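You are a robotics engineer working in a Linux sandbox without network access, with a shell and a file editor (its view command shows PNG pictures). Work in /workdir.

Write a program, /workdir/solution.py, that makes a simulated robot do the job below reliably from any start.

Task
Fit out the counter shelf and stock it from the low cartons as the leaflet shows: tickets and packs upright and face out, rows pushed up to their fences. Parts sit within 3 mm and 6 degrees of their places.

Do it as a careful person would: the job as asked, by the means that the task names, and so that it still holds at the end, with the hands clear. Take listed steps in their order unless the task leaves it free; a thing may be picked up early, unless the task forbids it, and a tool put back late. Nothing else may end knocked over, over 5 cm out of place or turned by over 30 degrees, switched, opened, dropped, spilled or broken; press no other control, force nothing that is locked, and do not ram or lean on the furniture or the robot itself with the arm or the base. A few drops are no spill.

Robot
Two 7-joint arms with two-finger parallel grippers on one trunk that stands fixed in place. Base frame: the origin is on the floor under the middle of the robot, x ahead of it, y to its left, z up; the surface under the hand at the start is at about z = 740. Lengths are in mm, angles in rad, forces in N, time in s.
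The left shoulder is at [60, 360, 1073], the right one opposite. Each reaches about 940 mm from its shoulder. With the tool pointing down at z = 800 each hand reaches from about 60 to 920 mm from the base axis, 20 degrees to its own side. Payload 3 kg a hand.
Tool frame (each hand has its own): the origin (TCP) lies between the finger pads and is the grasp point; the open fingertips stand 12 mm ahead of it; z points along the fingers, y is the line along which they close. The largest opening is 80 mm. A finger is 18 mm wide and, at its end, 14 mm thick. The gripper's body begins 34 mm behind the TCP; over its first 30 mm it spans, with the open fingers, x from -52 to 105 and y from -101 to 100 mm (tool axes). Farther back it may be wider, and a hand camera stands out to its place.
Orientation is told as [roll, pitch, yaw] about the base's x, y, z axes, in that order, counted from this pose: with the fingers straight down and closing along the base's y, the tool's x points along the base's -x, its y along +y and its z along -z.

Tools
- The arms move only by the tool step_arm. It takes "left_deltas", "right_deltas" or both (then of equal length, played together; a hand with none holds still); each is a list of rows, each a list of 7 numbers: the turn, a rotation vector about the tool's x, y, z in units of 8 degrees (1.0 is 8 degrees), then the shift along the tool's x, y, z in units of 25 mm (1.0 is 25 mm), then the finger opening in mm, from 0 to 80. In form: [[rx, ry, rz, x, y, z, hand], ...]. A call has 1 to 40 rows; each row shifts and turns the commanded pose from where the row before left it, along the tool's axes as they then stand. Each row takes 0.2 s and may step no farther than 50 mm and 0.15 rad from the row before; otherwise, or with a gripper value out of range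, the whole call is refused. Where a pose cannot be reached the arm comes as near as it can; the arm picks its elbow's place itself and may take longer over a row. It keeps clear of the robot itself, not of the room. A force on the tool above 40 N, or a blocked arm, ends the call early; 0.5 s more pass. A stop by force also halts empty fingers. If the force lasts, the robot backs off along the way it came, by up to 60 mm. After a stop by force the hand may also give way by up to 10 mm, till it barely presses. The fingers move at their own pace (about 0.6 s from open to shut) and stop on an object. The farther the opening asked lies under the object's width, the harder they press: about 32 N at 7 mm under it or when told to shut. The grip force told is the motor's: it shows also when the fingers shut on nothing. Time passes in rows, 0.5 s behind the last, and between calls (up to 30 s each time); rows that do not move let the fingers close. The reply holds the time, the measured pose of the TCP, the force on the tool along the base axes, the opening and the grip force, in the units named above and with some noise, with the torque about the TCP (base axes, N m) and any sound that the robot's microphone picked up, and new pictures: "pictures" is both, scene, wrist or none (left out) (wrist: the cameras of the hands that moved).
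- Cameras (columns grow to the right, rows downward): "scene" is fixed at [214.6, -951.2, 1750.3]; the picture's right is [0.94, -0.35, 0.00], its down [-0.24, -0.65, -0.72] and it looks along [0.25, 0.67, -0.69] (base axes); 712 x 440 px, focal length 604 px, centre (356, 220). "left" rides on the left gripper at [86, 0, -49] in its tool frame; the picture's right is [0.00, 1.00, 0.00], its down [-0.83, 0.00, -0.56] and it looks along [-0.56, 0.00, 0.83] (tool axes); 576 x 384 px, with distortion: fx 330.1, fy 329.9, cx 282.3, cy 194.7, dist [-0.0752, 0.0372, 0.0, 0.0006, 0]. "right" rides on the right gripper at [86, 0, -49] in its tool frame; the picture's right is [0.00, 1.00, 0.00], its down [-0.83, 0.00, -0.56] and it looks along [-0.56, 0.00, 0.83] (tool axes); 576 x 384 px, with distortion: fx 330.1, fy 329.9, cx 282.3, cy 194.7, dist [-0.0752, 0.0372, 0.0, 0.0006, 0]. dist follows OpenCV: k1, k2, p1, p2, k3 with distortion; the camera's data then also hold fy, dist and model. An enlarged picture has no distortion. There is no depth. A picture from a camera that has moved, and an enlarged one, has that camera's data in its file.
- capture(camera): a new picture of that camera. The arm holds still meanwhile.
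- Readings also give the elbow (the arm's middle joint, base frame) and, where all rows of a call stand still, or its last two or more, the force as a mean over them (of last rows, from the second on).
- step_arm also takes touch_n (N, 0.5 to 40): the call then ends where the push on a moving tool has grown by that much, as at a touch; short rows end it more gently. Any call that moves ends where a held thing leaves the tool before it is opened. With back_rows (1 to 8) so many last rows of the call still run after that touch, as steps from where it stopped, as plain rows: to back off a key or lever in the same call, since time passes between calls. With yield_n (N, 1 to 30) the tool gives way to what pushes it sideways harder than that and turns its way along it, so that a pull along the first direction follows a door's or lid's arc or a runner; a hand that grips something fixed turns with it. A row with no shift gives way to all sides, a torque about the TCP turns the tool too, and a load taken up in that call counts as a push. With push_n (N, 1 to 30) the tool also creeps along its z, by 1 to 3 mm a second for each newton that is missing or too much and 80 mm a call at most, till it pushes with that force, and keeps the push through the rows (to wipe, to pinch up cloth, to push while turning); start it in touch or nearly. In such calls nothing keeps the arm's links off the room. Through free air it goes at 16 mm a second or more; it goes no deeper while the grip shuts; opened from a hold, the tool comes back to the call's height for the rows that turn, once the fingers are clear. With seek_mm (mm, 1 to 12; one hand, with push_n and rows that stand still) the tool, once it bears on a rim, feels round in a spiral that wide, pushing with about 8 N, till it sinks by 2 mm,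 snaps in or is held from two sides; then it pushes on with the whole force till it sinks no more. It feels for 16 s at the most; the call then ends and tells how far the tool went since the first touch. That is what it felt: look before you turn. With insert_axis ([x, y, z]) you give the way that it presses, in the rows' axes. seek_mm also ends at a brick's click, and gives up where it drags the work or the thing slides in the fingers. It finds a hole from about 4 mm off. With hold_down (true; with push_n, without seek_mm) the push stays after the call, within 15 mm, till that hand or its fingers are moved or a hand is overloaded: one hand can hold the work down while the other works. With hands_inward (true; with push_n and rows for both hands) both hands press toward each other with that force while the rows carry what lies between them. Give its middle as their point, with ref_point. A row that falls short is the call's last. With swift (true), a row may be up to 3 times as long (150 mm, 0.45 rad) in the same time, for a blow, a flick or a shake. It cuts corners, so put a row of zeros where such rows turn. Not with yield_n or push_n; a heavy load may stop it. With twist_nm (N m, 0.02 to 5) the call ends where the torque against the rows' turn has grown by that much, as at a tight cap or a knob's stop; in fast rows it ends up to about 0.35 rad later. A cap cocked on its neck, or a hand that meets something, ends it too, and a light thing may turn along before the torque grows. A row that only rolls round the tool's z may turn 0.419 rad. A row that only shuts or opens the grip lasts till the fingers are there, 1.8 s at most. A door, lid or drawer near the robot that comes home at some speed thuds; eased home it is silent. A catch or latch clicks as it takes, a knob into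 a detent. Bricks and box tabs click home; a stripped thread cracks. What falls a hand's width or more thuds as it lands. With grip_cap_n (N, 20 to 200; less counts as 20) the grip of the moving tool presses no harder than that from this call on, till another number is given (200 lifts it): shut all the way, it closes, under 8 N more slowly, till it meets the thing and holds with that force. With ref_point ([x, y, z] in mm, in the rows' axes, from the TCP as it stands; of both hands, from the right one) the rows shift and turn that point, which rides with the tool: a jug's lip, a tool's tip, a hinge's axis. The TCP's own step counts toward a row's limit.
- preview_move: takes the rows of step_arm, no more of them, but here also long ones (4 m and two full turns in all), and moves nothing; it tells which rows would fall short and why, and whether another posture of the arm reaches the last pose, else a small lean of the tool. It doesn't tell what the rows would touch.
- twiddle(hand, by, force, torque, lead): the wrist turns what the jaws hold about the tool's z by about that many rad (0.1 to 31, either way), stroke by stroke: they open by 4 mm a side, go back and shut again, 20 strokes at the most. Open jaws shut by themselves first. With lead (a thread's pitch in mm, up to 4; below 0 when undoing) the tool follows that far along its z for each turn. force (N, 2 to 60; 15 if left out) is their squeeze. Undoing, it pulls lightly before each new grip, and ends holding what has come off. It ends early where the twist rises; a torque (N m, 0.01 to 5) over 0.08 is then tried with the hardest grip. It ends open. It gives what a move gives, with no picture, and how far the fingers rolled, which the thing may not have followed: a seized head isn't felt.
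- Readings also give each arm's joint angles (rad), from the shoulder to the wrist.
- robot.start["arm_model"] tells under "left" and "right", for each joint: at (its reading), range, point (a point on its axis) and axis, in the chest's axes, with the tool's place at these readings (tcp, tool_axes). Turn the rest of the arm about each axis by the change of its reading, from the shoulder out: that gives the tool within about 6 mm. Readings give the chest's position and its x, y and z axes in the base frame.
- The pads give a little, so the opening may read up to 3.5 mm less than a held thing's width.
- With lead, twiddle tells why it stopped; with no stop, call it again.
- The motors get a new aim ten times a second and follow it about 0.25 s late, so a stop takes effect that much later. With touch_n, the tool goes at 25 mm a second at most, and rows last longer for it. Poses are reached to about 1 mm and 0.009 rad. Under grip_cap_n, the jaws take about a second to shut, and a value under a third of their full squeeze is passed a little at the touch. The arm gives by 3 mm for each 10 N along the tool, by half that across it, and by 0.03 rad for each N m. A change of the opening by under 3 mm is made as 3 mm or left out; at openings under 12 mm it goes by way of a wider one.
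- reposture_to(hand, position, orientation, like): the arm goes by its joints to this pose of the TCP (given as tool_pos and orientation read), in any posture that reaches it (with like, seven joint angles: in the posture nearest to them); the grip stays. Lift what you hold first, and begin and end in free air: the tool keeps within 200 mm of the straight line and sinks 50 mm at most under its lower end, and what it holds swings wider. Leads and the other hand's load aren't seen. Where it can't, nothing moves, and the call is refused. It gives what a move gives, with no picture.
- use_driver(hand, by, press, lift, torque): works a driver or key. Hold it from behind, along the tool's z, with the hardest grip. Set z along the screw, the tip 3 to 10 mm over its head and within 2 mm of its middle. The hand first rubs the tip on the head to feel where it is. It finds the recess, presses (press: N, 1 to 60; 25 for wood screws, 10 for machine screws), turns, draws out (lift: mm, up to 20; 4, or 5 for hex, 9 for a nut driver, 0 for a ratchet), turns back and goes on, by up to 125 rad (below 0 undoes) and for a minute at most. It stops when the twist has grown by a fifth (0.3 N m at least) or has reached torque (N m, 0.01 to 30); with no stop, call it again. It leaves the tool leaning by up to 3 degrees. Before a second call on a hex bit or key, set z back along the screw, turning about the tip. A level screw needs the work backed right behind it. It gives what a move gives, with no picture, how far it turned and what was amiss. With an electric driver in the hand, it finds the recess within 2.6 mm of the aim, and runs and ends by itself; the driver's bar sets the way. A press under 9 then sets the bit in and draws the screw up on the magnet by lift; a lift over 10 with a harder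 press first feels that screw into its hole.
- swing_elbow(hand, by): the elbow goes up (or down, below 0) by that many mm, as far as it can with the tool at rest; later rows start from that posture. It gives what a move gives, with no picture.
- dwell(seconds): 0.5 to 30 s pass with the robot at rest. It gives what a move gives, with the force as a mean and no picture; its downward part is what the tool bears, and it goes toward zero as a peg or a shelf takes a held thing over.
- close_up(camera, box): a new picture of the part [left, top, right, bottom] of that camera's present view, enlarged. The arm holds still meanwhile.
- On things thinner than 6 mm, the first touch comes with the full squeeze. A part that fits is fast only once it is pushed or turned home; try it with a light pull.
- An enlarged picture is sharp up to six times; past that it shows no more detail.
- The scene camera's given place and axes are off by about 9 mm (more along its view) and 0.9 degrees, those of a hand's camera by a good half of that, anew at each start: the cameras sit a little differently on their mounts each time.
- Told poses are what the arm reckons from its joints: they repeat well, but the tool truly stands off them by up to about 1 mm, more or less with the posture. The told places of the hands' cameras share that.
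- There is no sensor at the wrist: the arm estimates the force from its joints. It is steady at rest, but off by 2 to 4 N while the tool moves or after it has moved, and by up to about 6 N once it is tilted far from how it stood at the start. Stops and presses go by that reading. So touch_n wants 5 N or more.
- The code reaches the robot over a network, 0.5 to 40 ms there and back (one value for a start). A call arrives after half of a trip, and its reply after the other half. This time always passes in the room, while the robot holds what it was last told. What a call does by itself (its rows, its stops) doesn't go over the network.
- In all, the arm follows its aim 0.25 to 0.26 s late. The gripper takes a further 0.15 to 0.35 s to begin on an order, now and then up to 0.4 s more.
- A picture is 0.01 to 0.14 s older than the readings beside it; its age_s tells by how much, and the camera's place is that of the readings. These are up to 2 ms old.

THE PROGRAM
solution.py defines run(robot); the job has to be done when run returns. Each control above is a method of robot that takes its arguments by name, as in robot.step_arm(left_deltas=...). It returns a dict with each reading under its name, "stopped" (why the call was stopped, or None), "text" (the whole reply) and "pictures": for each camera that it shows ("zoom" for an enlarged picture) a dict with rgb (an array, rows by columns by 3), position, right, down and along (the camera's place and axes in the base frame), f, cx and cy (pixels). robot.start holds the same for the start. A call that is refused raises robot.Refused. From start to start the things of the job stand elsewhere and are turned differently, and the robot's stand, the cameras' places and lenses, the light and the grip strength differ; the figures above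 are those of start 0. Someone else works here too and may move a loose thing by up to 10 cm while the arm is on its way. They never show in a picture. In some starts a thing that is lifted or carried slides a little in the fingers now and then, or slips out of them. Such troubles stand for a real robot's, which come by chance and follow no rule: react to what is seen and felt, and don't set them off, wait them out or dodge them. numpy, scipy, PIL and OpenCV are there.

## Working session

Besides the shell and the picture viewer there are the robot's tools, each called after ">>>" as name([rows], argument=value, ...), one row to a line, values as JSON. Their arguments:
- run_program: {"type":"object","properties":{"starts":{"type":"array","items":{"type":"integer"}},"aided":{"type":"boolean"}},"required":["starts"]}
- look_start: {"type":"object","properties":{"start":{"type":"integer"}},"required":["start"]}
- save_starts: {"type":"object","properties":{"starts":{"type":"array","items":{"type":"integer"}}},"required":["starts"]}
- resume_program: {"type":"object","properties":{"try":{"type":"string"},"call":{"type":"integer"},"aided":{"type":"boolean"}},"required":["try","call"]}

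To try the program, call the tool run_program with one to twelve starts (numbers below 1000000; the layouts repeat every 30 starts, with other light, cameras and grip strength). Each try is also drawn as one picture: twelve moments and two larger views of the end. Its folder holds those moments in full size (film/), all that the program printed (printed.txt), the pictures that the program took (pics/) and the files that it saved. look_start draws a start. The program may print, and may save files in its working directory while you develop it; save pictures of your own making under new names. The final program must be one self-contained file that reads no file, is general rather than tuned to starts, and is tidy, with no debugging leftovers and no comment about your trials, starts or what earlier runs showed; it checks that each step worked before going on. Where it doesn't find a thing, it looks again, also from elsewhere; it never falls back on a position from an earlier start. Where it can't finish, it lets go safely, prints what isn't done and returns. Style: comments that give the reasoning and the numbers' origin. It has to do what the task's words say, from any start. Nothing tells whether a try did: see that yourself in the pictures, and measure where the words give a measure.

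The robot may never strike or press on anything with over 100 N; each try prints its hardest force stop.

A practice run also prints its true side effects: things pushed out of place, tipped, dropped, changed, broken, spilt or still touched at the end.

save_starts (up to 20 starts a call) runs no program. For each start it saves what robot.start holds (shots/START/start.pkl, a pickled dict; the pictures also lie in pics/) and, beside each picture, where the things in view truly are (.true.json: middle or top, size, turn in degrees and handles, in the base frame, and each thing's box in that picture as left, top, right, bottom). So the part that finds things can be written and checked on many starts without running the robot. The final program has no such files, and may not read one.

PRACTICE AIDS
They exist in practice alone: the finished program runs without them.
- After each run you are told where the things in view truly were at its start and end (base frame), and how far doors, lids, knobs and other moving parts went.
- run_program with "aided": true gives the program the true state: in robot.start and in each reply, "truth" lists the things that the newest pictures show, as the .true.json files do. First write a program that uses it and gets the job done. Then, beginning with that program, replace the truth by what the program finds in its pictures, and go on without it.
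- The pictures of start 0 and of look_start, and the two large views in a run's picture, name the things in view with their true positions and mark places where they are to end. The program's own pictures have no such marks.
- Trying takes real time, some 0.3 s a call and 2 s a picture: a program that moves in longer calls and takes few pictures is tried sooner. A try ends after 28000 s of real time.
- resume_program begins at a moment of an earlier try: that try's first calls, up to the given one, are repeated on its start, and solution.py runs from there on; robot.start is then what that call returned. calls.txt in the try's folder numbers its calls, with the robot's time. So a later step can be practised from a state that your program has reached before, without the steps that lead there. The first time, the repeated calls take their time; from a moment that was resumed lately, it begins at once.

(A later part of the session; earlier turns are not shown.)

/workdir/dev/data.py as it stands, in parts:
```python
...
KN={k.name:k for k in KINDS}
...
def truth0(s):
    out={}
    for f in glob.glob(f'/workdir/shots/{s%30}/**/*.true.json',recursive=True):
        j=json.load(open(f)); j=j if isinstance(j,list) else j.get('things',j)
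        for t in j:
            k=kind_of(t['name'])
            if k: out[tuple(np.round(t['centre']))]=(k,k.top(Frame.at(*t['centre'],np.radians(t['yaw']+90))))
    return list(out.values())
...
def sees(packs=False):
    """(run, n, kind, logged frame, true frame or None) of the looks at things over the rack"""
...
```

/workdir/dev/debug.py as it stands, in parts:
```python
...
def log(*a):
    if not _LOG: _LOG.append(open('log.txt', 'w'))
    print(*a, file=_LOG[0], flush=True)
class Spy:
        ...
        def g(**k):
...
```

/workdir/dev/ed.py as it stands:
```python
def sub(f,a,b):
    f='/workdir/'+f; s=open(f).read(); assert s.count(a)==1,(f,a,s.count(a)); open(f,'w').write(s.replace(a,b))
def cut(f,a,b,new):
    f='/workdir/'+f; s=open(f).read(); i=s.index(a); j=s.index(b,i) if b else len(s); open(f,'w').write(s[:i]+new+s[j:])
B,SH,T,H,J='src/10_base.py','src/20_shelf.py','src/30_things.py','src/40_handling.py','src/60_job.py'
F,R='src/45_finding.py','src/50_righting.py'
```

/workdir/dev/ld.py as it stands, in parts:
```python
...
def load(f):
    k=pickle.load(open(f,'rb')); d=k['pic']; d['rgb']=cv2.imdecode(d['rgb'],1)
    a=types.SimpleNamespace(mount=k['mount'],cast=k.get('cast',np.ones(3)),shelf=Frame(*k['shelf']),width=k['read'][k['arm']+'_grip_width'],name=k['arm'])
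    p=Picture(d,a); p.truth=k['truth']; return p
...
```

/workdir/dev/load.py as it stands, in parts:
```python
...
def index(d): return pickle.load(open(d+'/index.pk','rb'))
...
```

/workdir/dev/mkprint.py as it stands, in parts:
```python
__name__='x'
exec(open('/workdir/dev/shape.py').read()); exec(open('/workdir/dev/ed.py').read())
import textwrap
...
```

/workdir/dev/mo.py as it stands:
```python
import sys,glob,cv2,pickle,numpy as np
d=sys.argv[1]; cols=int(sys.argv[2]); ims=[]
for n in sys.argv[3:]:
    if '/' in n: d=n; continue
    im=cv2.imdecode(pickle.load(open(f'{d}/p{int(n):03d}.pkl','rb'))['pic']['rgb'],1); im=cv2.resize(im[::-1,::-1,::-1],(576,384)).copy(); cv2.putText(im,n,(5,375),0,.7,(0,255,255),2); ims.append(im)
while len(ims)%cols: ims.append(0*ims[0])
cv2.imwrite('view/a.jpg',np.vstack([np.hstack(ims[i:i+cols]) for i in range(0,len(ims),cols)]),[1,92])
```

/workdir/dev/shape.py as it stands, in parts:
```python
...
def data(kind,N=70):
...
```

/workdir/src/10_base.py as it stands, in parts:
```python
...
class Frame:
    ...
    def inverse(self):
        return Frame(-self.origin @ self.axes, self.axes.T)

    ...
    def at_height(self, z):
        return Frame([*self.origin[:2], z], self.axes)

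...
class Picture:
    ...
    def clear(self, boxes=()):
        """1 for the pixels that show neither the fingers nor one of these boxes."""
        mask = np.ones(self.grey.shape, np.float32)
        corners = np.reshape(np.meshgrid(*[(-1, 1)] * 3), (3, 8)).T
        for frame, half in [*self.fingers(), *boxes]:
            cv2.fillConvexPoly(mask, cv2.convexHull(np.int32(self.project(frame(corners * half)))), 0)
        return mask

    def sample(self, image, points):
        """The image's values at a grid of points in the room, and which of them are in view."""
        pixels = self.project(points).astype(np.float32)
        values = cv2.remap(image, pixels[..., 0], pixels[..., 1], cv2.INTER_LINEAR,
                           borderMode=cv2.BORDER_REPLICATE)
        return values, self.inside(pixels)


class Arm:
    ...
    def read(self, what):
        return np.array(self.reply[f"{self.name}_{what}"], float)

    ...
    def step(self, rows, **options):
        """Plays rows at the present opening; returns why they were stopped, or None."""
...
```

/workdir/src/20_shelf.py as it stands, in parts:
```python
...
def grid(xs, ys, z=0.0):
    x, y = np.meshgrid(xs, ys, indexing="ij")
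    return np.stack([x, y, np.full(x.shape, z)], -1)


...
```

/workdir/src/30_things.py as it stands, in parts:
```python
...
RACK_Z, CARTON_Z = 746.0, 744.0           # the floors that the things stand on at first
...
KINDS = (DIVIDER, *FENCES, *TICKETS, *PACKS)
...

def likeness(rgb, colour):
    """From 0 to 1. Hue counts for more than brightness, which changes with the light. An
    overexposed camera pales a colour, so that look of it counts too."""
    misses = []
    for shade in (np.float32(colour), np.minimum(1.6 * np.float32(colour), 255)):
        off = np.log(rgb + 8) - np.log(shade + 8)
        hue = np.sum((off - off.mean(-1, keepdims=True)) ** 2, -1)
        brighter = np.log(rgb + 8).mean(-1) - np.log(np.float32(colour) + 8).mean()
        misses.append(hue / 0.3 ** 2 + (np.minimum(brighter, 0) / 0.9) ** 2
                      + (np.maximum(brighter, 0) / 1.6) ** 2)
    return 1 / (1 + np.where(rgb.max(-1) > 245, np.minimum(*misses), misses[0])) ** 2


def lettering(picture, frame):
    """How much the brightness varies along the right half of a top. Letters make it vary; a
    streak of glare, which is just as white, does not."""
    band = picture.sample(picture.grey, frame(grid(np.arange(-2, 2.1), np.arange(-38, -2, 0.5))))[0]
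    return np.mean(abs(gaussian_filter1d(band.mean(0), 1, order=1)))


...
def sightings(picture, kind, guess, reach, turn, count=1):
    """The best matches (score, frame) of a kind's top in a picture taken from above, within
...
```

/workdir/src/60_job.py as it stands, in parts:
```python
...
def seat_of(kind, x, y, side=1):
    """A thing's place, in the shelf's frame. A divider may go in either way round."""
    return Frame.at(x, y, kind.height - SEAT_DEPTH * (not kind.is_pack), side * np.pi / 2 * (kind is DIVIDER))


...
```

```bash
cd /workdir && cat > dev/lights.py <<'EOF'
import pickle,glob,numpy as np,cv2
R=[]
for d in glob.glob('shots/*'):
    s=pickle.load(open(d+'/start.pkl','rb'))
    for h in ('left','right'):
        im=np.float32(s['pictures'][h]['rgb']); g=im.mean(2); m=np.median(im.reshape(-1,3),0)
        noise=np.median(abs(g-cv2.medianBlur(g,3)))+np.percentile(abs(g-cv2.blur(g,(3,3))),40)
        sharp=np.percentile(abs(cv2.Laplacian(g,5)),99.5)/np.percentile(abs(cv2.Laplacian(cv2.GaussianBlur(g,(0,0),2),5)),99.5)
        R.append((int(d[6:]),h[0],np.percentile(g,70),(im.max(2)>250).mean(),np.log(m[0]/m[2]),np.log(m[1]**2/m[0]/m[2]),noise,sharp))
for i,nm in enumerate('lum sat r/b green noise sharp'.split()):
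    R.sort(key=lambda r:r[2+i]); f=lambda r:f'{r[0]}{r[1]}:{r[2+i]:.2f}'
    print(nm,*map(f,R[:7]),'|',f(R[len(R)//2]),'|',*map(f,R[-8:]))
EOF
python3 dev/lights.py
```

```text
lum 1037r:100.33 4r:101.00 1020r:104.00 1077l:106.67 1077r:106.67 1073r:107.00 19r:110.33 | 1063l:144.67 | 1029l:173.67 1034l:174.33 8r:178.33 28r:179.00 1038r:180.67 7r:182.33 18l:191.67 1075l:195.67
sat 1037r:0.00 4r:0.00 1077r:0.00 1073r:0.00 1048r:0.00 1030r:0.00 17r:0.00 | 5l:0.00 | 1038r:0.06 12r:0.07 18r:0.07 8r:0.08 9r:0.08 1075l:0.10 28r:0.10 7r:0.12
r/b 1064l:-0.24 1026l:-0.15 1034l:-0.15 1044l:-0.14 1054r:-0.13 1056l:-0.12 1033r:-0.12 | 1075l:0.04 | 1055r:0.18 14r:0.19 12l:0.20 1043l:0.21 23r:0.22 1051r:0.25 11l:0.26 1057r:0.27
green 19r:-0.20 1047r:-0.19 1021r:-0.19 1066l:-0.18 1069l:-0.17 21r:-0.17 1035l:-0.17 | 19l:-0.06 | 1067r:0.07 16r:0.07 20r:0.07 1023r:0.07 1064r:0.08 1070r:0.09 1036r:0.11 11l:0.14
noise 1065l:0.37 1053l:0.41 19r:0.48 7l:0.70 1079l:0.70 1045l:0.70 1070r:0.70 | 1065r:1.00 | 1047r:2.26 15l:2.26 1051r:2.26 1032r:2.30 1025l:2.30 1062l:2.33 1073l:2.37 0r:2.44
sharp 17r:3.18 1076r:3.36 19r:3.71 1065l:3.97 28l:4.05 1059l:4.06 1033r:4.20 | 17l:7.90 | 1036l:14.43 1062l:14.48 1054l:14.67 1066r:15.01 1032l:15.01 1077l:15.39 1064r:15.72 1062r:15.93
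```

```bash
cd /workdir && cat >> dev/data.py <<'EOF'
def gauges():
    """(run, n1, n2, kind, place, old high) for the gaugings of plates in their seats"""
    out=[]
    for d in sorted(glob.glob('/workdir/runs/*')):
        if int(d.split('/')[-1][:3])<46 or not os.path.exists(d+'/p004.pkl') or not os.path.exists(d+'/p028.pkl'): continue
        ns=[]; step=None; ok=False
        for l in open(d+'/log.txt'):
            m=re.match(r'===== (.*) (\S+) (\S+)',l)
            if m: step=(KN[m[1]],float(m[2]),float(m[3])); ok=False
            if l.startswith('HELD'): ok=True
            if l.startswith('placed'): ns.append(int(l.split()[1]))
            if ok and (l.startswith('GAUGE') or 'does not stand in its slot' in l and len(ns)==2):
                p=load(d,ns[-2]); out.append((d,ns[-2],ns[-1],step[0],p.arm.shelf@seat_of(*step),float(l.split()[-1]) if l[0]=='G' else 99))
            if l.startswith(('GAUGE','ASTRAY')): ns=[]
    return out
EOF
cat > dev/ev14.py <<'EOF'
exec(open('/workdir/dev/data.py').read())
G=gauges(); D=[]
xs=np.arange(-24,24.01,.25)
for d,a,b,k,place,old in G:
    p,q=load(d,a),load(d,b)
    sc,seen=sightings(p,k,place,(7,1),0.03)[0]
    pr=[P.sample(P.rgb,seen(grid(xs,np.linspace(-.8,.8,33)*k.end)))[0] for P in (p,q)]
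    D.append(dict(id=f"{d[14:17]}_{d.split('start')[1]}:{b}",k=k.name,sc=sc,old=old,pr=pr,eye=[seen.inverse()(P.eye) for P in (p,q)],cast=p.arm.cast))
pickle.dump(D,open('/tmp/g.pk','wb')); print(len(D))
EOF
time python3 dev/ev14.py; cat > dev/ev15.py <<'EOF'
exec(open('/workdir/dev/data.py').read())
D=pickle.load(open('/tmp/g.pk','rb')); xs=np.arange(-24,24.01,.25)
def high_of(shift,e,x0=0):
    s0,s1=(x0-e[0][0])/e[0][2],(x0+shift-e[1][0])/e[1][2]; return shift/(s1-s0)
def old(g): return g['old'],1
def edge(g,f):
    k=KN[g['k']]; side=np.sign(g['eye'][1][0]); far=-side*k.thickness/2; out=[]
    for pr,r in zip(g['pr'],(1.5,7)):
        v=side*gaussian_filter1d(f(g,np.median(pr,1)),2.5,order=1)*4; v[abs(xs-far)>r]=-9; out.append(xs[v.argmax()])
    return high_of(out[1]-out[0],g['eye'],out[0]),v.max()
def loglike(g,p): return np.log(likeness(p,KN[g['k']].colours[0])+.05)
def sqlike(g,p): return np.sqrt(likeness(p,KN[g['k']].colours[0]))
def own(g,p,s=.3):
    c=np.median(g['pr'][0][96],0); return 1/(1+np.sum((np.log(p+8)-np.log(c+8))**2,-1)/s**2)
def barown(g,s):
    k=KN[g['k']]; m=np.float32(abs(xs)<=k.thickness/2); kern=-gaussian_filter1d(m,3,order=2); kern/=kern@m
    v=np.correlate(own(g,np.median(g['pr'][1],1),s),kern,'same'); v[abs(xs)>7]=-9
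    return high_of(xs[v.argmax()],g['eye']),v.max()
M={'old':old,'log':lambda g:edge(g,loglike),'sqrt':lambda g:edge(g,sqlike),'own.5':lambda g:edge(g,lambda g,p:own(g,p,.5)),'own.8':lambda g:edge(g,lambda g,p:own(g,p,.8)),'bar.5':lambda g:barown(g,.5),'bar.3':lambda g:barown(g,.3)}
for nm,f in M.items():
    r=np.array([f(g) for g in D]); print(nm,'bad',[(g['id'],g['k'][:3],round(h)) for g,(h,s) in zip(D,r) if abs(h)>3.5][:9],np.sum(abs(r[:,0])>3.5))
    for w in ('div','fence','ticket'):
        m=[w in g['k'] for g in D]; print('    ',w,np.percentile(r[m,0],[0,2,50,98,100]),np.percentile(r[m,1],[0,2,50]))
print('first',sorted((round(g['sc'],2),g['id'],g['k'][:3]) for g in D)[:8])
EOF
python3 dev/ev15.py
```

```text
276
old bad [('047_73:362', 'lon', 8), ('047_73:442', 'lon', 7), ('048_76:126', 'lon', 99), ('063_92:104', 'div', -13), ('063_92:131', 'div', 99), ('063_92:161', 'div', 4), ('063_96:116', 'div', -7)] 7
     div [-12.9   -2.3    0.     2.61  99.  ] [1. 1. 1.]
     fence [-1.9  -1.1   0.    7.67 99.  ] [1. 1. 1.]
     ticket [-2.1  -1.7  -0.3   1.23  1.4 ] [1. 1. 1.]
log bad [('046_66:359', 'lon', 16), ('047_68:412', 'lon', 15), ('047_73:362', 'lon', 11), ('047_73:442', 'lon', 10), ('048_76:267', 'pur', 13), ('048_77:128', 'lon', 8), ('049_81:124', 'lon', 9), ('049_82:126', 'lon', 17), ('049_82:164', 'lon', 9)] 22
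     div [-10.27  -1.97  -0.64   1.3    9.26] [0.56 0.68 1.04]
     fence [-4.1  -2.34  1.28 16.86 17.18] [0.51 0.9  1.34]
     ticket [-3.18 -2.65 -0.65  1.73 12.98] [0.54 0.55 1.02]
sqrt bad [('047_68:412', 'lon', 15), ('047_68:678', 'yel', -6), ('047_73:362', 'lon', 11), ('047_73:442', 'lon', 9), ('048_77:128', 'lon', 8), ('049_82:164', 'lon', 9), ('060_87:207', 'lon', 17), ('063_92:104', 'div', -11), ('063_92:131', 'div', 4)] 14
     div [-11.    -1.96  -0.63   1.28   8.68] [0.17 0.21 0.35]
     fence [-4.1  -2.38  0.65 16.31 17.02] [0.17 0.3  0.43]
     ticket [-5.92 -3.26 -0.65  1.29  1.96] [0.14 0.19 0.34]
own.5 bad [('046_66:782', 'pur', 16), ('046_69:704', 'pur', 4), ('047_68:790', 'pur', -5), ('047_73:362', 'lon', 9), ('047_73:442', 'lon', 7), ('048_76:204', 'lon', 15), ('048_76:248', 'yel', -5), ('048_76:267', 'pur', 11), ('048_77:174', 'lon', 15)] 39
     div [-1.32 -0.66  0.65  2.58  6.18] [0.09 0.12 0.3 ]
     fence [-1.33 -1.    0.64 16.39 16.87] [0.11 0.31 0.53]
     ticket [-8.96 -8.39  0.   15.14 16.33] [0.08 0.1  0.19]
own.8 bad [('046_66:578', 'blu', 18), ('046_66:782', 'pur', 13), ('047_68:412', 'lon', 15), ('047_68:790', 'pur', -5), ('047_73:362', 'lon', 8), ('047_73:442', 'lon', 8), ('048_76:248', 'yel', -6), ('048_76:267', 'pur', 11), ('048_77:128', 'lon', 8)] 44
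     div [-0.68 -0.66  0.65  2.57  6.18] [0.05 0.08 0.21]
     fence [-4.1  -2.03  0.65 16.53 17.02] [0.21 0.32 0.52]
     ticket [-8.98 -8.52  0.   17.29 17.74] [0.06 0.07 0.16]
bar.5 bad [('046_66:782', 'pur', 15), ('046_69:704', 'pur', 6), ('047_73:362', 'lon', 8), ('047_73:442', 'lon', 7), ('048_76:248', 'yel', -6), ('048_76:267', 'pur', 14), ('048_77:174', 'lon', 16), ('048_79:164', 'lon', 16), ('049_80:150', 'sho', 15)] 18
     div [-2.   -0.66  0.63  1.92  6.77] [0.25 0.31 0.58]
     fence [-1.32 -0.99  0.   16.05 16.35] [0.14 0.36 0.78]
     ticket [-6.09 -2.01  0.   13.89 14.74] [0.13 0.15 0.43]
bar.3 bad [('046_66:782', 'pur', 14), ('046_69:704', 'pur', 6), ('047_73:362', 'lon', 8), ('047_73:442', 'lon', 7), ('048_76:248', 'yel', -6), ('048_77:174', 'lon', 16), ('048_79:164', 'lon', 16), ('049_80:150', 'sho', 15), ('049_82:164', 'lon', 11)] 17
     div [-2.   -0.66  0.63  1.55  7.36] [0.21 0.22 0.57]
     fence [-1.32 -0.99  0.   16.19 16.35] [0.06 0.24 0.71]
     ticket [-6.09 -2.41  0.    4.64 14.21] [0.1  0.11 0.35]
first [(np.float64(0.2), '063_92:131', 'div'), (np.float64(0.27), '049_81:84', 'div'), (np.float64(0.27), '061_88:216', 'div'), (np.float64(0.3), '048_79:164', 'lon'), (np.float64(0.3), '049_81:66', 'div'), (np.float64(0.3), '063_92:104', 'div'), (np.float64(0.31), '047_74:84', 'div'), (np.float64(0.31), '048_76:267', 'pur')]
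real	0m26.798s
user	0m25.787s
sys	0m0.368s
```

```bash
cd /workdir && python3 - <<'EOF'
s=open('dev/ev15.py').read()
i=s.index("M={"); j=s.index("for nm,f in M")
s=s[:i]+'''def bar2(g,f,w):
    k=KN[g['k']]; m=np.float32(abs(xs)<=k.thickness/2); kern=-gaussian_filter1d(m,4,order=2); kern/=kern@m
    v=np.correlate(f(g,np.median(g['pr'][1],1)),kern,'same'); v[abs(xs)>7]=-9; i=(v/(1+(xs/w)**2)).argmax()
    return high_of(xs[i],g['eye']),v[i]
like=lambda g,p:likeness(p,KN[g['k']].colours[0])
likeown=lambda g,p:likeness(p,np.median(g['pr'][0][96],0))
M={'like':lambda g:bar2(g,like,99),'like5':lambda g:bar2(g,like,5),'likeown':lambda g:bar2(g,likeown,99),'prod':lambda g:bar2(g,lambda g,p:own(g,p,.5)*sqlike(g,p),99),'own5':lambda g:bar2(g,lambda g,p:own(g,p,.4),5)}
'''+s[j:]
open('dev/ev15.py','w').write(s)
EOF
python3 dev/ev15.py | grep -v ^first; python3 dev/mo.py runs/063_start92 2 159 161 runs/048_start76 124 126 runs/047_start73 360 362; sed -n '/^placed 131/,/long fence/p' runs/063_start92/log.txt | grep -v "^way\|^   #" | cut -c1-100
```

```text
like bad [('047_68:412', 'lon', 14), ('047_73:362', 'lon', 9), ('047_73:442', 'lon', 8), ('048_76:126', 'lon', 16), ('063_92:104', 'div', -9), ('063_92:131', 'div', 4), ('063_92:161', 'div', 6), ('063_92:181', 'lon', 16)] 8
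     div [-8.82 -1.32  0.    2.19  5.69] [0.19 0.27 0.65]
     fence [-2.59 -1.31  0.   15.17 16.4 ] [0.31 0.42 0.77]
     ticket [-2.   -1.71  0.    1.3   1.31] [0.26 0.39 0.7 ]
like5 bad [('047_73:362', 'lon', 9), ('047_73:442', 'lon', 7), ('063_92:104', 'div', -8), ('063_92:131', 'div', 4), ('063_92:161', 'div', 6)] 5
     div [-8.11 -1.32 -0.    2.19  5.69] [0.19 0.27 0.65]
     fence [-2.59 -1.31  0.    4.42  8.57] [0.29 0.42 0.77]
     ticket [-1.91 -1.33  0.    1.3   1.31] [0.26 0.39 0.7 ]
likeown bad [('047_73:362', 'lon', 9), ('047_73:442', 'lon', 8), ('048_76:126', 'lon', 16), ('048_76:163', 'lon', 15), ('048_76:184', 'sho', 15), ('048_76:204', 'lon', 15), ('048_76:248', 'yel', -6), ('048_77:174', 'lon', 16), ('048_78:171', 'lon', 16)] 29
     div [-1.97 -1.31 -0.    1.94  5.69] [0.24 0.4  0.69]
     fence [-1.32 -1.29  0.   16.43 16.6 ] [0.25 0.42 0.79]
     ticket [-6.09 -4.1  -0.65  1.3   1.31] [0.22 0.25 0.66]
prod bad [('047_73:362', 'lon', 9), ('047_73:442', 'lon', 8), ('048_77:174', 'lon', 16), ('048_79:164', 'lon', 16), ('049_82:164', 'lon', 10), ('062_91:348', 'sho', 14), ('063_92:131', 'div', 6), ('063_93:168', 'lon', 15), ('063_97:162', 'lon', 16)] 10
     div [-2.   -0.66 -0.    1.93  6.18] [0.2  0.34 0.67]
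     fence [-2.59 -1.31  0.   15.84 16.17] [0.11 0.35 0.78]
     ticket [-2.04 -1.98 -0.64  1.07  1.31] [0.17 0.2  0.51]
own5 bad [('046_69:704', 'pur', 6), ('047_73:362', 'lon', 9), ('047_73:442', 'lon', 7), ('063_92:131', 'div', 7), ('063_99:191', 'lon', 7)] 5
     div [-2.   -0.66 -0.    1.55  6.77] [0.21 0.26 0.63]
     fence [-1.32 -1.31  0.    7.29  8.57] [0.11 0.3  0.77]
     ticket [-3.42 -3.32 -0.64  1.31  5.58] [0.08 0.11 0.39]
placed 131 0.11 [-0.75  1.47  0.  ] None
ASTRAY it does not stand in its slot
===== divider 75.0 -204.0
see divider 136 0.34 [580.74 -54.31 812.21] 90.4 None
see divider 138 0.37 [581.32 -54.22 812.21] 90.4 None
placed 140 0.35 [0.   0.14 0.  ] None
placed 142 0.29 [ 1.65 -0.19  0.  ] None
GAUGE divider 0.0 4.1
see divider 144 0.36 [583.02 -54.41 816.32] 90.3 None
HELD carried 152 divider None
touch [-0.3  -0.22  3.73]
SEEK [ 2.5   1.38 -1.17] stopped in row 3 (right hand): it sank and bears again, or is held from two
placed 159 0.35 [0.04 0.06 0.  ] None
placed 161 0.27 [-1.4   0.03  0.  ] None
GAUGE divider 0.0 3.7
===== long fence -2.1 130.0
```

View /workdir/view/a.jpg

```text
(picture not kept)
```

```bash
cd /workdir && python3 - <<'EOF'
s=open('dev/ev15.py').read()
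i=s.index("M={"); j=s.index("for nm,f in M")
s=s[:i]+'''def pair(g,w,lp,sig=2,mode=0):
    k=KN[g['k']]; out=[]; sc=[]; x0=0
    for pr,ww in zip(g['pr'],(99,w)):
        p=np.median(pr,1); e=np.linalg.norm(gaussian_filter1d(np.log(p+8),sig,0,order=1),axis=1)*sig*2.5; n=int(k.thickness*2)
        e=np.minimum(e,.6) if mode==2 else e
        a,b=np.roll(e,n),np.roll(e,-n); v=(np.minimum(a,b) if mode==1 else np.sqrt(a*b))*likeness(p,k.colours[0])**lp
        v[abs(xs-x0)>7]=0; i=(v/(1+((xs-x0)/ww)**2)).argmax(); out.append(xs[i]); sc.append(v[i]); x0=xs[i]
    FIRST.append(out[0])
    return high_of(out[1]-out[0],g['eye'],out[0]),min(sc)
FIRST=[]
M={'p5,.5':lambda g:pair(g,5,.5),'p5,1':lambda g:pair(g,5,1),'p4,.5,clip':lambda g:pair(g,4,.5,2,2),'p4,1,clip':lambda g:pair(g,4,1,2,2)}
'''+s[j:].replace("    for w in (","    print('   first',np.percentile(FIRST,[0,1,50,99,100])); FIRST.clear()\n    for w in (")
open('dev/ev15.py','w').write(s)
EOF
python3 dev/ev15.py | grep -v ^first
```

```text
p5,.5 bad [('047_66:737', 'pur', -14), ('047_68:790', 'pur', 7), ('047_73:362', 'lon', 9), ('047_73:442', 'lon', 7), ('048_76:267', 'pur', 7), ('048_79:232', 'pur', -7), ('063_92:131', 'div', 6), ('063_92:161', 'div', 9), ('063_92:498', 'pur', 6)] 12
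   first [-5.5  -3.    0.    2.56  3.75]
     div [-1.36 -1.29  0.    1.3   8.68] [0.28 0.4  0.63]
     fence [-1.93 -0.65  0.64  4.13  8.57] [0.43 0.57 0.9 ]
     ticket [-13.73 -12.19  -0.64   6.56   6.78] [0.24 0.31 0.47]
p5,1 bad [('047_73:362', 'lon', 9), ('047_73:442', 'lon', 7), ('048_79:232', 'pur', -7), ('063_92:131', 'div', 6), ('063_92:161', 'div', 9)] 5
   first [-2.5  -0.81  0.    0.75  1.5 ]
     div [-1.36 -1.29  0.    1.3   8.68] [0.14 0.3  0.57]
     fence [-1.93 -0.65  0.64  4.13  9.15] [0.4  0.49 0.82]
     ticket [-6.96 -3.07 -0.65  1.3   3.3 ] [0.18 0.21 0.38]
p4,.5,clip bad [('047_68:790', 'pur', 5), ('047_73:362', 'lon', 7), ('047_73:442', 'lon', 8), ('048_76:267', 'pur', 6), ('048_79:232', 'pur', 6), ('063_92:131', 'div', 6), ('063_92:161', 'div', 8), ('063_96:734', 'pur', -10)] 8
   first [-4.5  -0.81  0.    1.19  3.5 ]
     div [-2.   -1.93  0.    1.3   8.09] [0.23 0.32 0.48]
     fence [-0.67 -0.34  0.    4.47  7.89] [0.39 0.4  0.54]
     ticket [-10.37  -3.06  -0.64   5.36   6.39] [0.24 0.28 0.39]
p4,1,clip bad [('047_73:362', 'lon', 9), ('047_73:442', 'lon', 8), ('063_92:131', 'div', 6), ('063_92:161', 'div', 7)] 4
   first [-1.   -0.75 -0.25  0.56  1.  ]
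     div [-2.   -1.96 -0.    1.3   7.5 ] [0.12 0.21 0.44]
     fence [-0.67 -0.34  0.    4.73  8.57] [0.26 0.32 0.49]
     ticket [-3.31 -2.84 -0.65  1.31  1.94] [0.18 0.18 0.34]
```

```bash
cd /workdir && cat > /tmp/a.py <<'EOF'
exec(open('/workdir/dev/data.py').read())
D=pickle.load(open('/tmp/g.pk','rb')); xs=np.arange(-24,24.01,.25)
for g in D:
    if g['id'] in ('063_92:161',):
        print(g['eye'])
        for i in range(64,130,3): print(xs[i],*(np.median(p[i],0).round() for p in g['pr']))
EOF
python3 /tmp/a.py
```

```text
[array([ -0.29,   0.37, 154.48]), array([-59.32,  -1.31, 155.05])]
-8.0 [133. 137. 145.] [ 48.  64. 132.]
-7.25 [119. 124. 131.] [ 48.  63. 131.]
-6.5 [109. 112. 120.] [ 48.  63. 130.]
-5.75 [105. 107. 115.] [ 48.  62. 131.]
-5.0 [100. 103. 111.] [ 49.  63. 132.]
-4.25 [ 96.  98. 106.] [ 49.  64. 130.]
-3.5 [ 91.  94. 102.] [ 49.  64. 130.]
-2.75 [69. 73. 89.] [ 49.  64. 129.]
-2.0 [61. 64. 85.] [ 50.  64. 130.]
-1.25 [ 70.  77. 126.] [ 49.  65. 129.]
-0.5 [ 73.  84. 149.] [ 49.  64. 132.]
0.25 [ 71.  87. 166.] [ 52.  69. 142.]
1.0 [144. 168. 228.] [ 91. 109. 197.]
1.75 [186. 221. 255.] [141. 169. 255.]
2.5 [188. 222. 255.] [141. 170. 255.]
3.25 [177. 207. 255.] [141. 166. 254.]
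4.0 [154. 173. 254.] [133. 152. 245.]
4.75 [142. 157. 199.] [126. 142. 184.]
5.5 [148. 154. 175.] [141. 148. 167.]
6.25 [150. 154. 167.] [142. 148. 161.]
7.0 [154. 158. 171.] [143. 148. 160.]
7.75 [153. 158. 171.] [143. 147. 160.]
```

```bash
cd /workdir && cp -r src src_bak2 && cat > /tmp/e3.py <<'EOF'
exec(open('/workdir/dev/ed.py').read())
cut(T,'def likeness','def lettering','''def likeness(rgb, colour):
    """From 0 to 1. Hue counts for more than brightness, which changes with the light. Overexposure
    pales a colour; that is allowed for, as long as it stays distinct from white."""
    colour = np.float32(colour)
    gain = np.minimum(rgb[..., [colour.argmin()]], 190) / colour.min()
    off = np.log(rgb + 8) - np.log(np.minimum(gain.clip(1, 2.5) * colour, 255) + 8)
    hue = np.sum((off - off.mean(-1, keepdims=True)) ** 2, -1)
    brighter = np.log(rgb + 8).mean(-1) - np.log(colour + 8).mean()
    return 1 / (1 + hue / 0.3 ** 2 + np.maximum(-brighter / 0.9, brighter / 1.6) ** 2) ** 2


''')
EOF
python3 /tmp/e3.py; python3 dev/ev15.py | grep -v ^first | tail -5; grep -n "likeness" src/*.py | cut -c1-140
cat > dev/ev16.py <<'EOF'
# features of true and false plate sightings in close pictures
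exec(open('/workdir/dev/data.py').read())
from multiprocessing import Pool
cv2.setNumThreads(1)
def feat(p,k,f):
    ys=np.arange(-k.end-6,k.end+6.01,.5)
    return p.sample(p.rgb,f(grid(np.arange(-8,8.1,.5),ys)))
def one(a):
    d,n,k,f=a; k=KN[k]; p=load(d,n); s=int(d.split('start')[1]); out=[]
    for kk in KINDS[:6]:
        for sc,g in sightings(p,kk,f.at_height(RACK_Z+kk.height),(22,40),.15,3):
            tr=any(k2 is kk and np.all(abs(t.inverse()(g.origin))<[7,4,3]) for k2,t in truth0(s))
            if sc>.15 and abs(f.inverse()(g.origin)[0])<8 or sc>.2 and not tr: out.append(dict(id=f"{d[14:17]}_{s}:{n}",k=kk.name,at=k.name,sc=sc,tr=tr and kk is k,pr=feat(p,kk,g)[0],cast=p.arm.cast,off=f.inverse()(g.origin)[:2].round()))
    return out
if __name__=='__main__':
    U={}
    for d,n,k,f,sc,tr in sees():
        if tr: U.setdefault((d.split('start')[1],tuple(tr.origin)),(d,n,k.name,f))
        elif '063_start92' in d and 240<n<272 or '063_start96' in d and 146<n<170: U[d,n]=(d,n,k.name,f)
    print(len(U))
    with Pool(2) as P: D=sum(P.map(one,list(U.values())),[])
    pickle.dump(D,open('/tmp/s.pk','wb')); print(len(D))
EOF
time python3 dev/ev16.py
```

```text
p4,1,clip bad [('047_73:362', 'lon', 9), ('047_73:442', 'lon', 8), ('063_92:131', 'div', 6), ('063_92:161', 'div', 7)] 4
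   first [-1.   -0.75 -0.25  0.75  1.  ]
     div [-3.32 -2.    0.    1.3   7.5 ] [0.28 0.29 0.44]
     fence [-0.67 -0.65  0.    4.73  8.57] [0.26 0.32 0.49]
     ticket [-3.31 -2.84 -0.65  1.31  1.31] [0.18 0.18 0.35]
src/30_things.py:83:def likeness(rgb, colour):
src/30_things.py:106:    left, middle, right = likeness(picture.sample(picture.rgb, frame(grid(xs, ys)))[0], kind.colours[0])
src/30_things.py:117:    maps = np.dstack([likeness(picture.rgb, colour) for colour in kind.colours])
src/45_finding.py:69:        belongs = np.sqrt(likeness(rgb, kind.colours[0]))
src/45_finding.py:197:    maps = [np.sqrt(likeness(picture.rgb / np.float32(picture.arm.cast), kind.colours[0])) for picture in pictures]
242
1251
real	1m31.728s
user	2m55.816s
sys	0m0.564s
```

```bash
cd /workdir && python3 - <<'EOF'
s=open('dev/ev15.py').read()
s=s.replace("*likeness(p,k.colours[0])**lp","*likeness(p,k.colours[0]*g['cast'])**lp*(p.mean(1)/np.mean(k.colours[0]))**bp").replace("sig=2,mode=0)","sig=2,mode=0,bp=0)")
i=s.index("M={"); j=s.index("for nm,f in M")
s=s[:i]+"M={str((w,lp,bp)):lambda g,w=w,lp=lp,bp=bp:pair(g,w,lp,2,2,bp) for w,lp,bp in ((4,1,.5),(4,1,1),(4,.7,1),(3,1,1))}\n"+s[j:]
open('dev/ev15.py','w').write(s)
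EOF
python3 dev/ev15.py | grep -v ^first
cat > dev/ev17.py <<'EOF'
exec(open('/workdir/dev/data.py').read())
D=pickle.load(open('/tmp/s.pk','rb'))
def F(g):
    k=KN[g['k']]; pr=g['pr']; mid=pr[15:18].mean(0); sh=np.log(gaussian_filter1d(mid,1,0)+8); st=np.linalg.norm(sh[8:]-sh[:-8],axis=1)
    L=likeness(pr,k.colours[0]*g['cast']); m=np.median(L[16,20:-20])
    return dict(sc=g['sc'],end=min(st[5:12].max(),st[-12:-5].max()),inner=st[22:-22].max(),like=m,side=max(np.median(L[2,20:-20]),np.median(L[-3,20:-20]))/m)
for g in D: g.update(F(g))
for k in KINDS[:6]:
    P=[g for g in D if g['k']==k.name and g['tr']]; N=[g for g in D if g['k']==k.name and not g['tr']]
    print(k.name,len(P),len(N))
    for f in ('sc','end','inner','like','side'): print('   ',f,np.percentile([g[f] for g in P],[0,5,50,95,100]),np.percentile([g[f] for g in N],[0,5,50,95,100]))
EOF
python3 dev/ev17.py
```

```text
(4, 1, 0.5) bad [('047_73:362', 'lon', 10), ('047_73:442', 'lon', 7), ('063_92:131', 'div', 6)] 3
   first [-1.   -0.75 -0.25  0.75  2.5 ]
     div [-3.32 -2.    0.    1.31  5.58] [0.3  0.35 0.49]
     fence [-1.94 -0.66  0.    4.12  9.72] [0.26 0.27 0.47]
     ticket [-3.31 -2.84 -0.65  1.31  1.31] [0.17 0.19 0.33]
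(4, 1, 1) bad [('047_73:362', 'lon', 10), ('047_73:442', 'lon', 7), ('063_92:131', 'div', 6)] 3
   first [-1.   -0.75  0.    0.75  2.5 ]
     div [-3.32 -2.   -0.    1.32  6.18] [0.25 0.34 0.53]
     fence [-1.94 -0.66  0.    4.12  9.72] [0.21 0.21 0.46]
     ticket [-3.31 -3.07 -0.65  1.29  1.31] [0.14 0.16 0.34]
(4, 0.7, 1) bad [('047_68:603', 'blu', -14), ('047_73:362', 'lon', 10), ('047_73:442', 'lon', 8), ('063_92:131', 'div', 6)] 4
   first [-5.   -0.75  0.    0.75  2.5 ]
     div [-3.32 -2.   -0.    1.32  5.58] [0.28 0.37 0.56]
     fence [-1.94 -0.66  0.    4.73  9.72] [0.25 0.25 0.48]
     ticket [-13.55  -3.07  -0.65   1.3    1.31] [0.18 0.2  0.36]
(3, 1, 1) bad [('047_73:362', 'lon', 10), ('047_73:442', 'lon', 7), ('063_92:131', 'div', 6)] 3
   first [-1.   -0.75  0.    0.75  2.5 ]
     div [-3.32 -2.   -0.    1.31  5.58] [0.25 0.34 0.53]
     fence [-1.94 -0.66  0.    4.12  9.72] [0.21 0.21 0.46]
     ticket [-3.3  -2.4  -0.65  1.29  1.31] [0.14 0.16 0.34]
divider 118 100
    sc [0.4  0.47 0.55 0.65 0.69] [0.15 0.16 0.23 0.29 0.32]
    end [0.71 0.8  0.94 1.07 1.4 ] [0.   0.   0.02 0.3  0.6 ]
    inner [0.22 0.25 0.43 0.63 0.75] [0.04 0.36 1.16 3.   3.72]
    like [0.48 0.5  0.71 0.91 0.93] [0.23 0.3  0.47 0.61 0.74]
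    side [0.01 0.02 0.03 0.09 1.  ] [0.02 0.02 0.06 0.86 1.14]
long fence 44 64
    sc [0.43 0.49 0.62 0.75 0.78] [0.15 0.16 0.38 0.56 0.57]
    end [0.06 0.42 0.86 2.08 2.5 ] [0.   0.   0.05 0.43 1.5 ]
    inner [0.   0.01 0.06 0.09 0.1 ] [0.01 0.05 0.9  3.17 3.54]
    like [0.74 0.74 0.89 0.99 0.99] [0.12 0.22 0.8  0.97 0.99]
    side [0.09 0.1  0.14 0.22 0.33] [0.11 0.12 0.56 2.02 2.99]
short fence 23 107
    sc [0.61 0.62 0.74 0.81 0.82] [0.15 0.17 0.37 0.64 0.76]
    end [0.47 0.85 1.67 2.12 2.61] [0.   0.   0.03 0.24 1.57]
    inner [0.02 0.02 0.05 0.07 0.08] [0.   0.02 0.1  1.3  2.19]
    like [0.75 0.8  0.92 0.99 0.99] [0.12 0.22 0.79 0.98 0.99]
    side [0.12 0.13 0.17 0.25 0.28] [0.08 0.11 0.38 2.52 4.  ]
blue ticket 16 370
    sc [0.55 0.58 0.68 0.75 0.75] [0.15 0.19 0.32 0.46 0.58]
    end [0.43 0.63 0.8  1.45 1.55] [0.   0.01 0.05 0.21 0.77]
    inner [0.05 0.05 0.08 0.12 0.13] [0.   0.03 0.23 0.54 1.88]
    like [0.77 0.82 0.88 0.94 0.96] [0.22 0.33 0.51 0.78 0.84]
    side [0.02 0.02 0.06 0.12 0.2 ] [0.02 0.02 0.04 0.18 1.18]
yellow ticket 13 105
    sc [0.37 0.37 0.51 0.61 0.64] [0.15 0.16 0.26 0.39 0.48]
    end [0.14 0.23 0.52 1.42 1.46] [0.   0.01 0.03 0.1  0.35]
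    inner [0.06 0.06 0.08 0.1  0.1 ] [0.02 0.03 0.06 0.3  0.59]
    like [0.45 0.51 0.85 0.94 0.94] [0.24 0.28 0.62 0.89 0.95]
    side [0.15 0.18 0.27 0.51 0.72] [0.11 0.35 0.7  1.19 1.78]
purple ticket 11 280
    sc [0.55 0.61 0.76 0.84 0.84] [0.15 0.15 0.23 0.31 0.35]
    end [0.62 0.63 0.72 1.43 1.45] [0.   0.01 0.04 0.3  1.55]
    inner [0.04 0.04 0.06 0.09 0.09] [0.   0.02 0.1  0.53 1.35]
    like [0.69 0.71 0.8  0.94 0.95] [0.07 0.15 0.41 0.49 0.57]
    side [0.05 0.05 0.06 0.19 0.21] [0.07 0.08 0.14 0.42 2.04]
```

```bash
cd /workdir && cat >> dev/ev17.py <<'EOF'
print('-----')
for g in D:
    if g['k'][0]=='y' and (g['tr'] or g['end']>.1 or g['like']>.88):
        c=np.median(g['pr'][16,20:-20],0); l=np.log(c/g['cast']+8)
        print(g['id'],g['tr'],c.round(),np.diff(-l),*(f"{f}{g[f]:.2f}" for f in ('sc','end','inner','like','side')),g['pr'][16,4].round(),g['pr'][16,-5].round())
EOF
python3 dev/ev17.py | sed -n '/-----/,$p'
```

```text
-----
046_69:515 True [241. 217. 119.] [0.08 0.57] sc0.57 end1.24 inner0.09 like0.85 side0.38 [84. 66. 44.] [105.  89.  72.]
046_75:450 True [255. 227.  99.] [0.1  0.73] sc0.57 end1.46 inner0.08 like0.91 side0.28 [76. 56. 30.] [75. 61. 46.]
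047_73:674 True [255. 228. 112.] [0.03 0.65] sc0.44 end1.39 inner0.10 like0.93 side0.29 [76. 53. 33.] [108.  84.  66.]
048_76:231 True [255. 231.  97.] [0.1  0.91] sc0.51 end0.38 inner0.06 like0.45 side0.72 [200. 167. 130.] [216. 181. 148.]
048_77:197 True [192. 166.  72.] [0.15 0.76] sc0.37 end0.38 inner0.07 like0.69 side0.30 [135. 108.  73.] [151. 129.  95.]
048_78:204 True [214. 179.  72.] [0.12 0.78] sc0.38 end0.64 inner0.07 like0.69 side0.22 [141. 114.  78.] [77. 63. 47.]
048_79:189 True [197. 170.  77.] [0.16 0.75] sc0.51 end0.39 inner0.08 like0.66 side0.20 [175. 149. 112.] [188. 162. 132.]
049_81:154 False [204. 159. 109.] [0.16 0.26] sc0.21 end0.12 inner0.53 like0.28 side1.65 [164. 156. 145.] [79. 56. 33.]
049_82:51 False [255. 242. 187.] [0.05 0.24] sc0.30 end0.00 inner0.04 like0.92 side0.86 [206. 181. 151.] [255. 241. 187.]
063_92:253 False [255. 250. 192.] [0.03 0.27] sc0.43 end0.02 inner0.05 like0.91 side1.02 [254. 239. 179.] [243. 253. 254.]
063_92:253 False [255. 255. 191.] [0.01 0.3 ] sc0.39 end0.05 inner0.11 like0.95 side0.75 [255. 255. 147.] [242. 252. 255.]
063_92:253 False [241. 208. 161.] [0.15 0.27] sc0.27 end0.35 inner0.36 like0.65 side1.18 [183. 161. 119.] [224. 234. 249.]
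063_92:255 False [255. 253. 199.] [0.02 0.25] sc0.43 end0.03 inner0.06 like0.91 side0.85 [254. 223. 166.] [232. 241. 255.]
063_92:255 False [254. 253. 200.] [0.02 0.24] sc0.27 end0.19 inner0.11 like0.74 side0.65 [255. 222. 167.] [201. 209. 222.]
063_92:259 False [254. 230. 188.] [0.11 0.21] sc0.30 end0.27 inner0.14 like0.73 side0.74 [235. 203. 149.] [212. 221. 234.]
063_92:447 True [255. 255. 200.] [0.01 0.26] sc0.46 end0.14 inner0.06 like0.92 side0.28 [243. 239. 221.] [255. 255. 238.]
063_92:447 False [255. 251. 189.] [0.03 0.29] sc0.35 end0.03 inner0.05 like0.94 side0.96 [255. 233. 171.] [254. 255. 205.]
063_94:207 True [219. 188.  97.] [0.14 0.64] sc0.59 end0.76 inner0.07 like0.94 side0.15 [117.  96.  70.] [89. 74. 58.]
063_95:152 False [196. 166. 128.] [0.15 0.23] sc0.21 end0.11 inner0.59 like0.26 side1.78 [137. 141. 141.] [63. 50. 31.]
063_95:196 True [235. 215. 119.] [0.12 0.57] sc0.64 end0.57 inner0.10 like0.91 side0.27 [155. 134. 102.] [179. 158. 125.]
063_96:165 False [255. 237. 189.] [0.08 0.27] sc0.48 end0.03 inner0.04 like0.89 side0.83 [255. 235. 186.] [198. 203. 215.]
063_96:165 False [255. 235. 187.] [0.09 0.27] sc0.31 end0.02 inner0.05 like0.88 side0.68 [246. 206. 156.] [254. 234. 188.]
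063_97:187 True [255. 235. 109.] [0.05 0.73] sc0.51 end0.28 inner0.09 like0.93 side0.25 [234. 194. 145.] [250. 211. 165.]
063_98:192 True [227. 203.  87.] [0.15 0.83] sc0.49 end0.37 inner0.07 like0.56 side0.27 [168. 146. 107.] [204. 181. 144.]
063_99:222 True [217. 176.  75.] [0.15 0.8 ] sc0.40 end0.52 inner0.09 like0.63 side0.23 [160. 130.  97.] [98. 75. 54.]
```

```bash
cd /workdir && python3 dev/mo.py runs/063_start92 2 447 253 32 222
```

```text
(no output)
```

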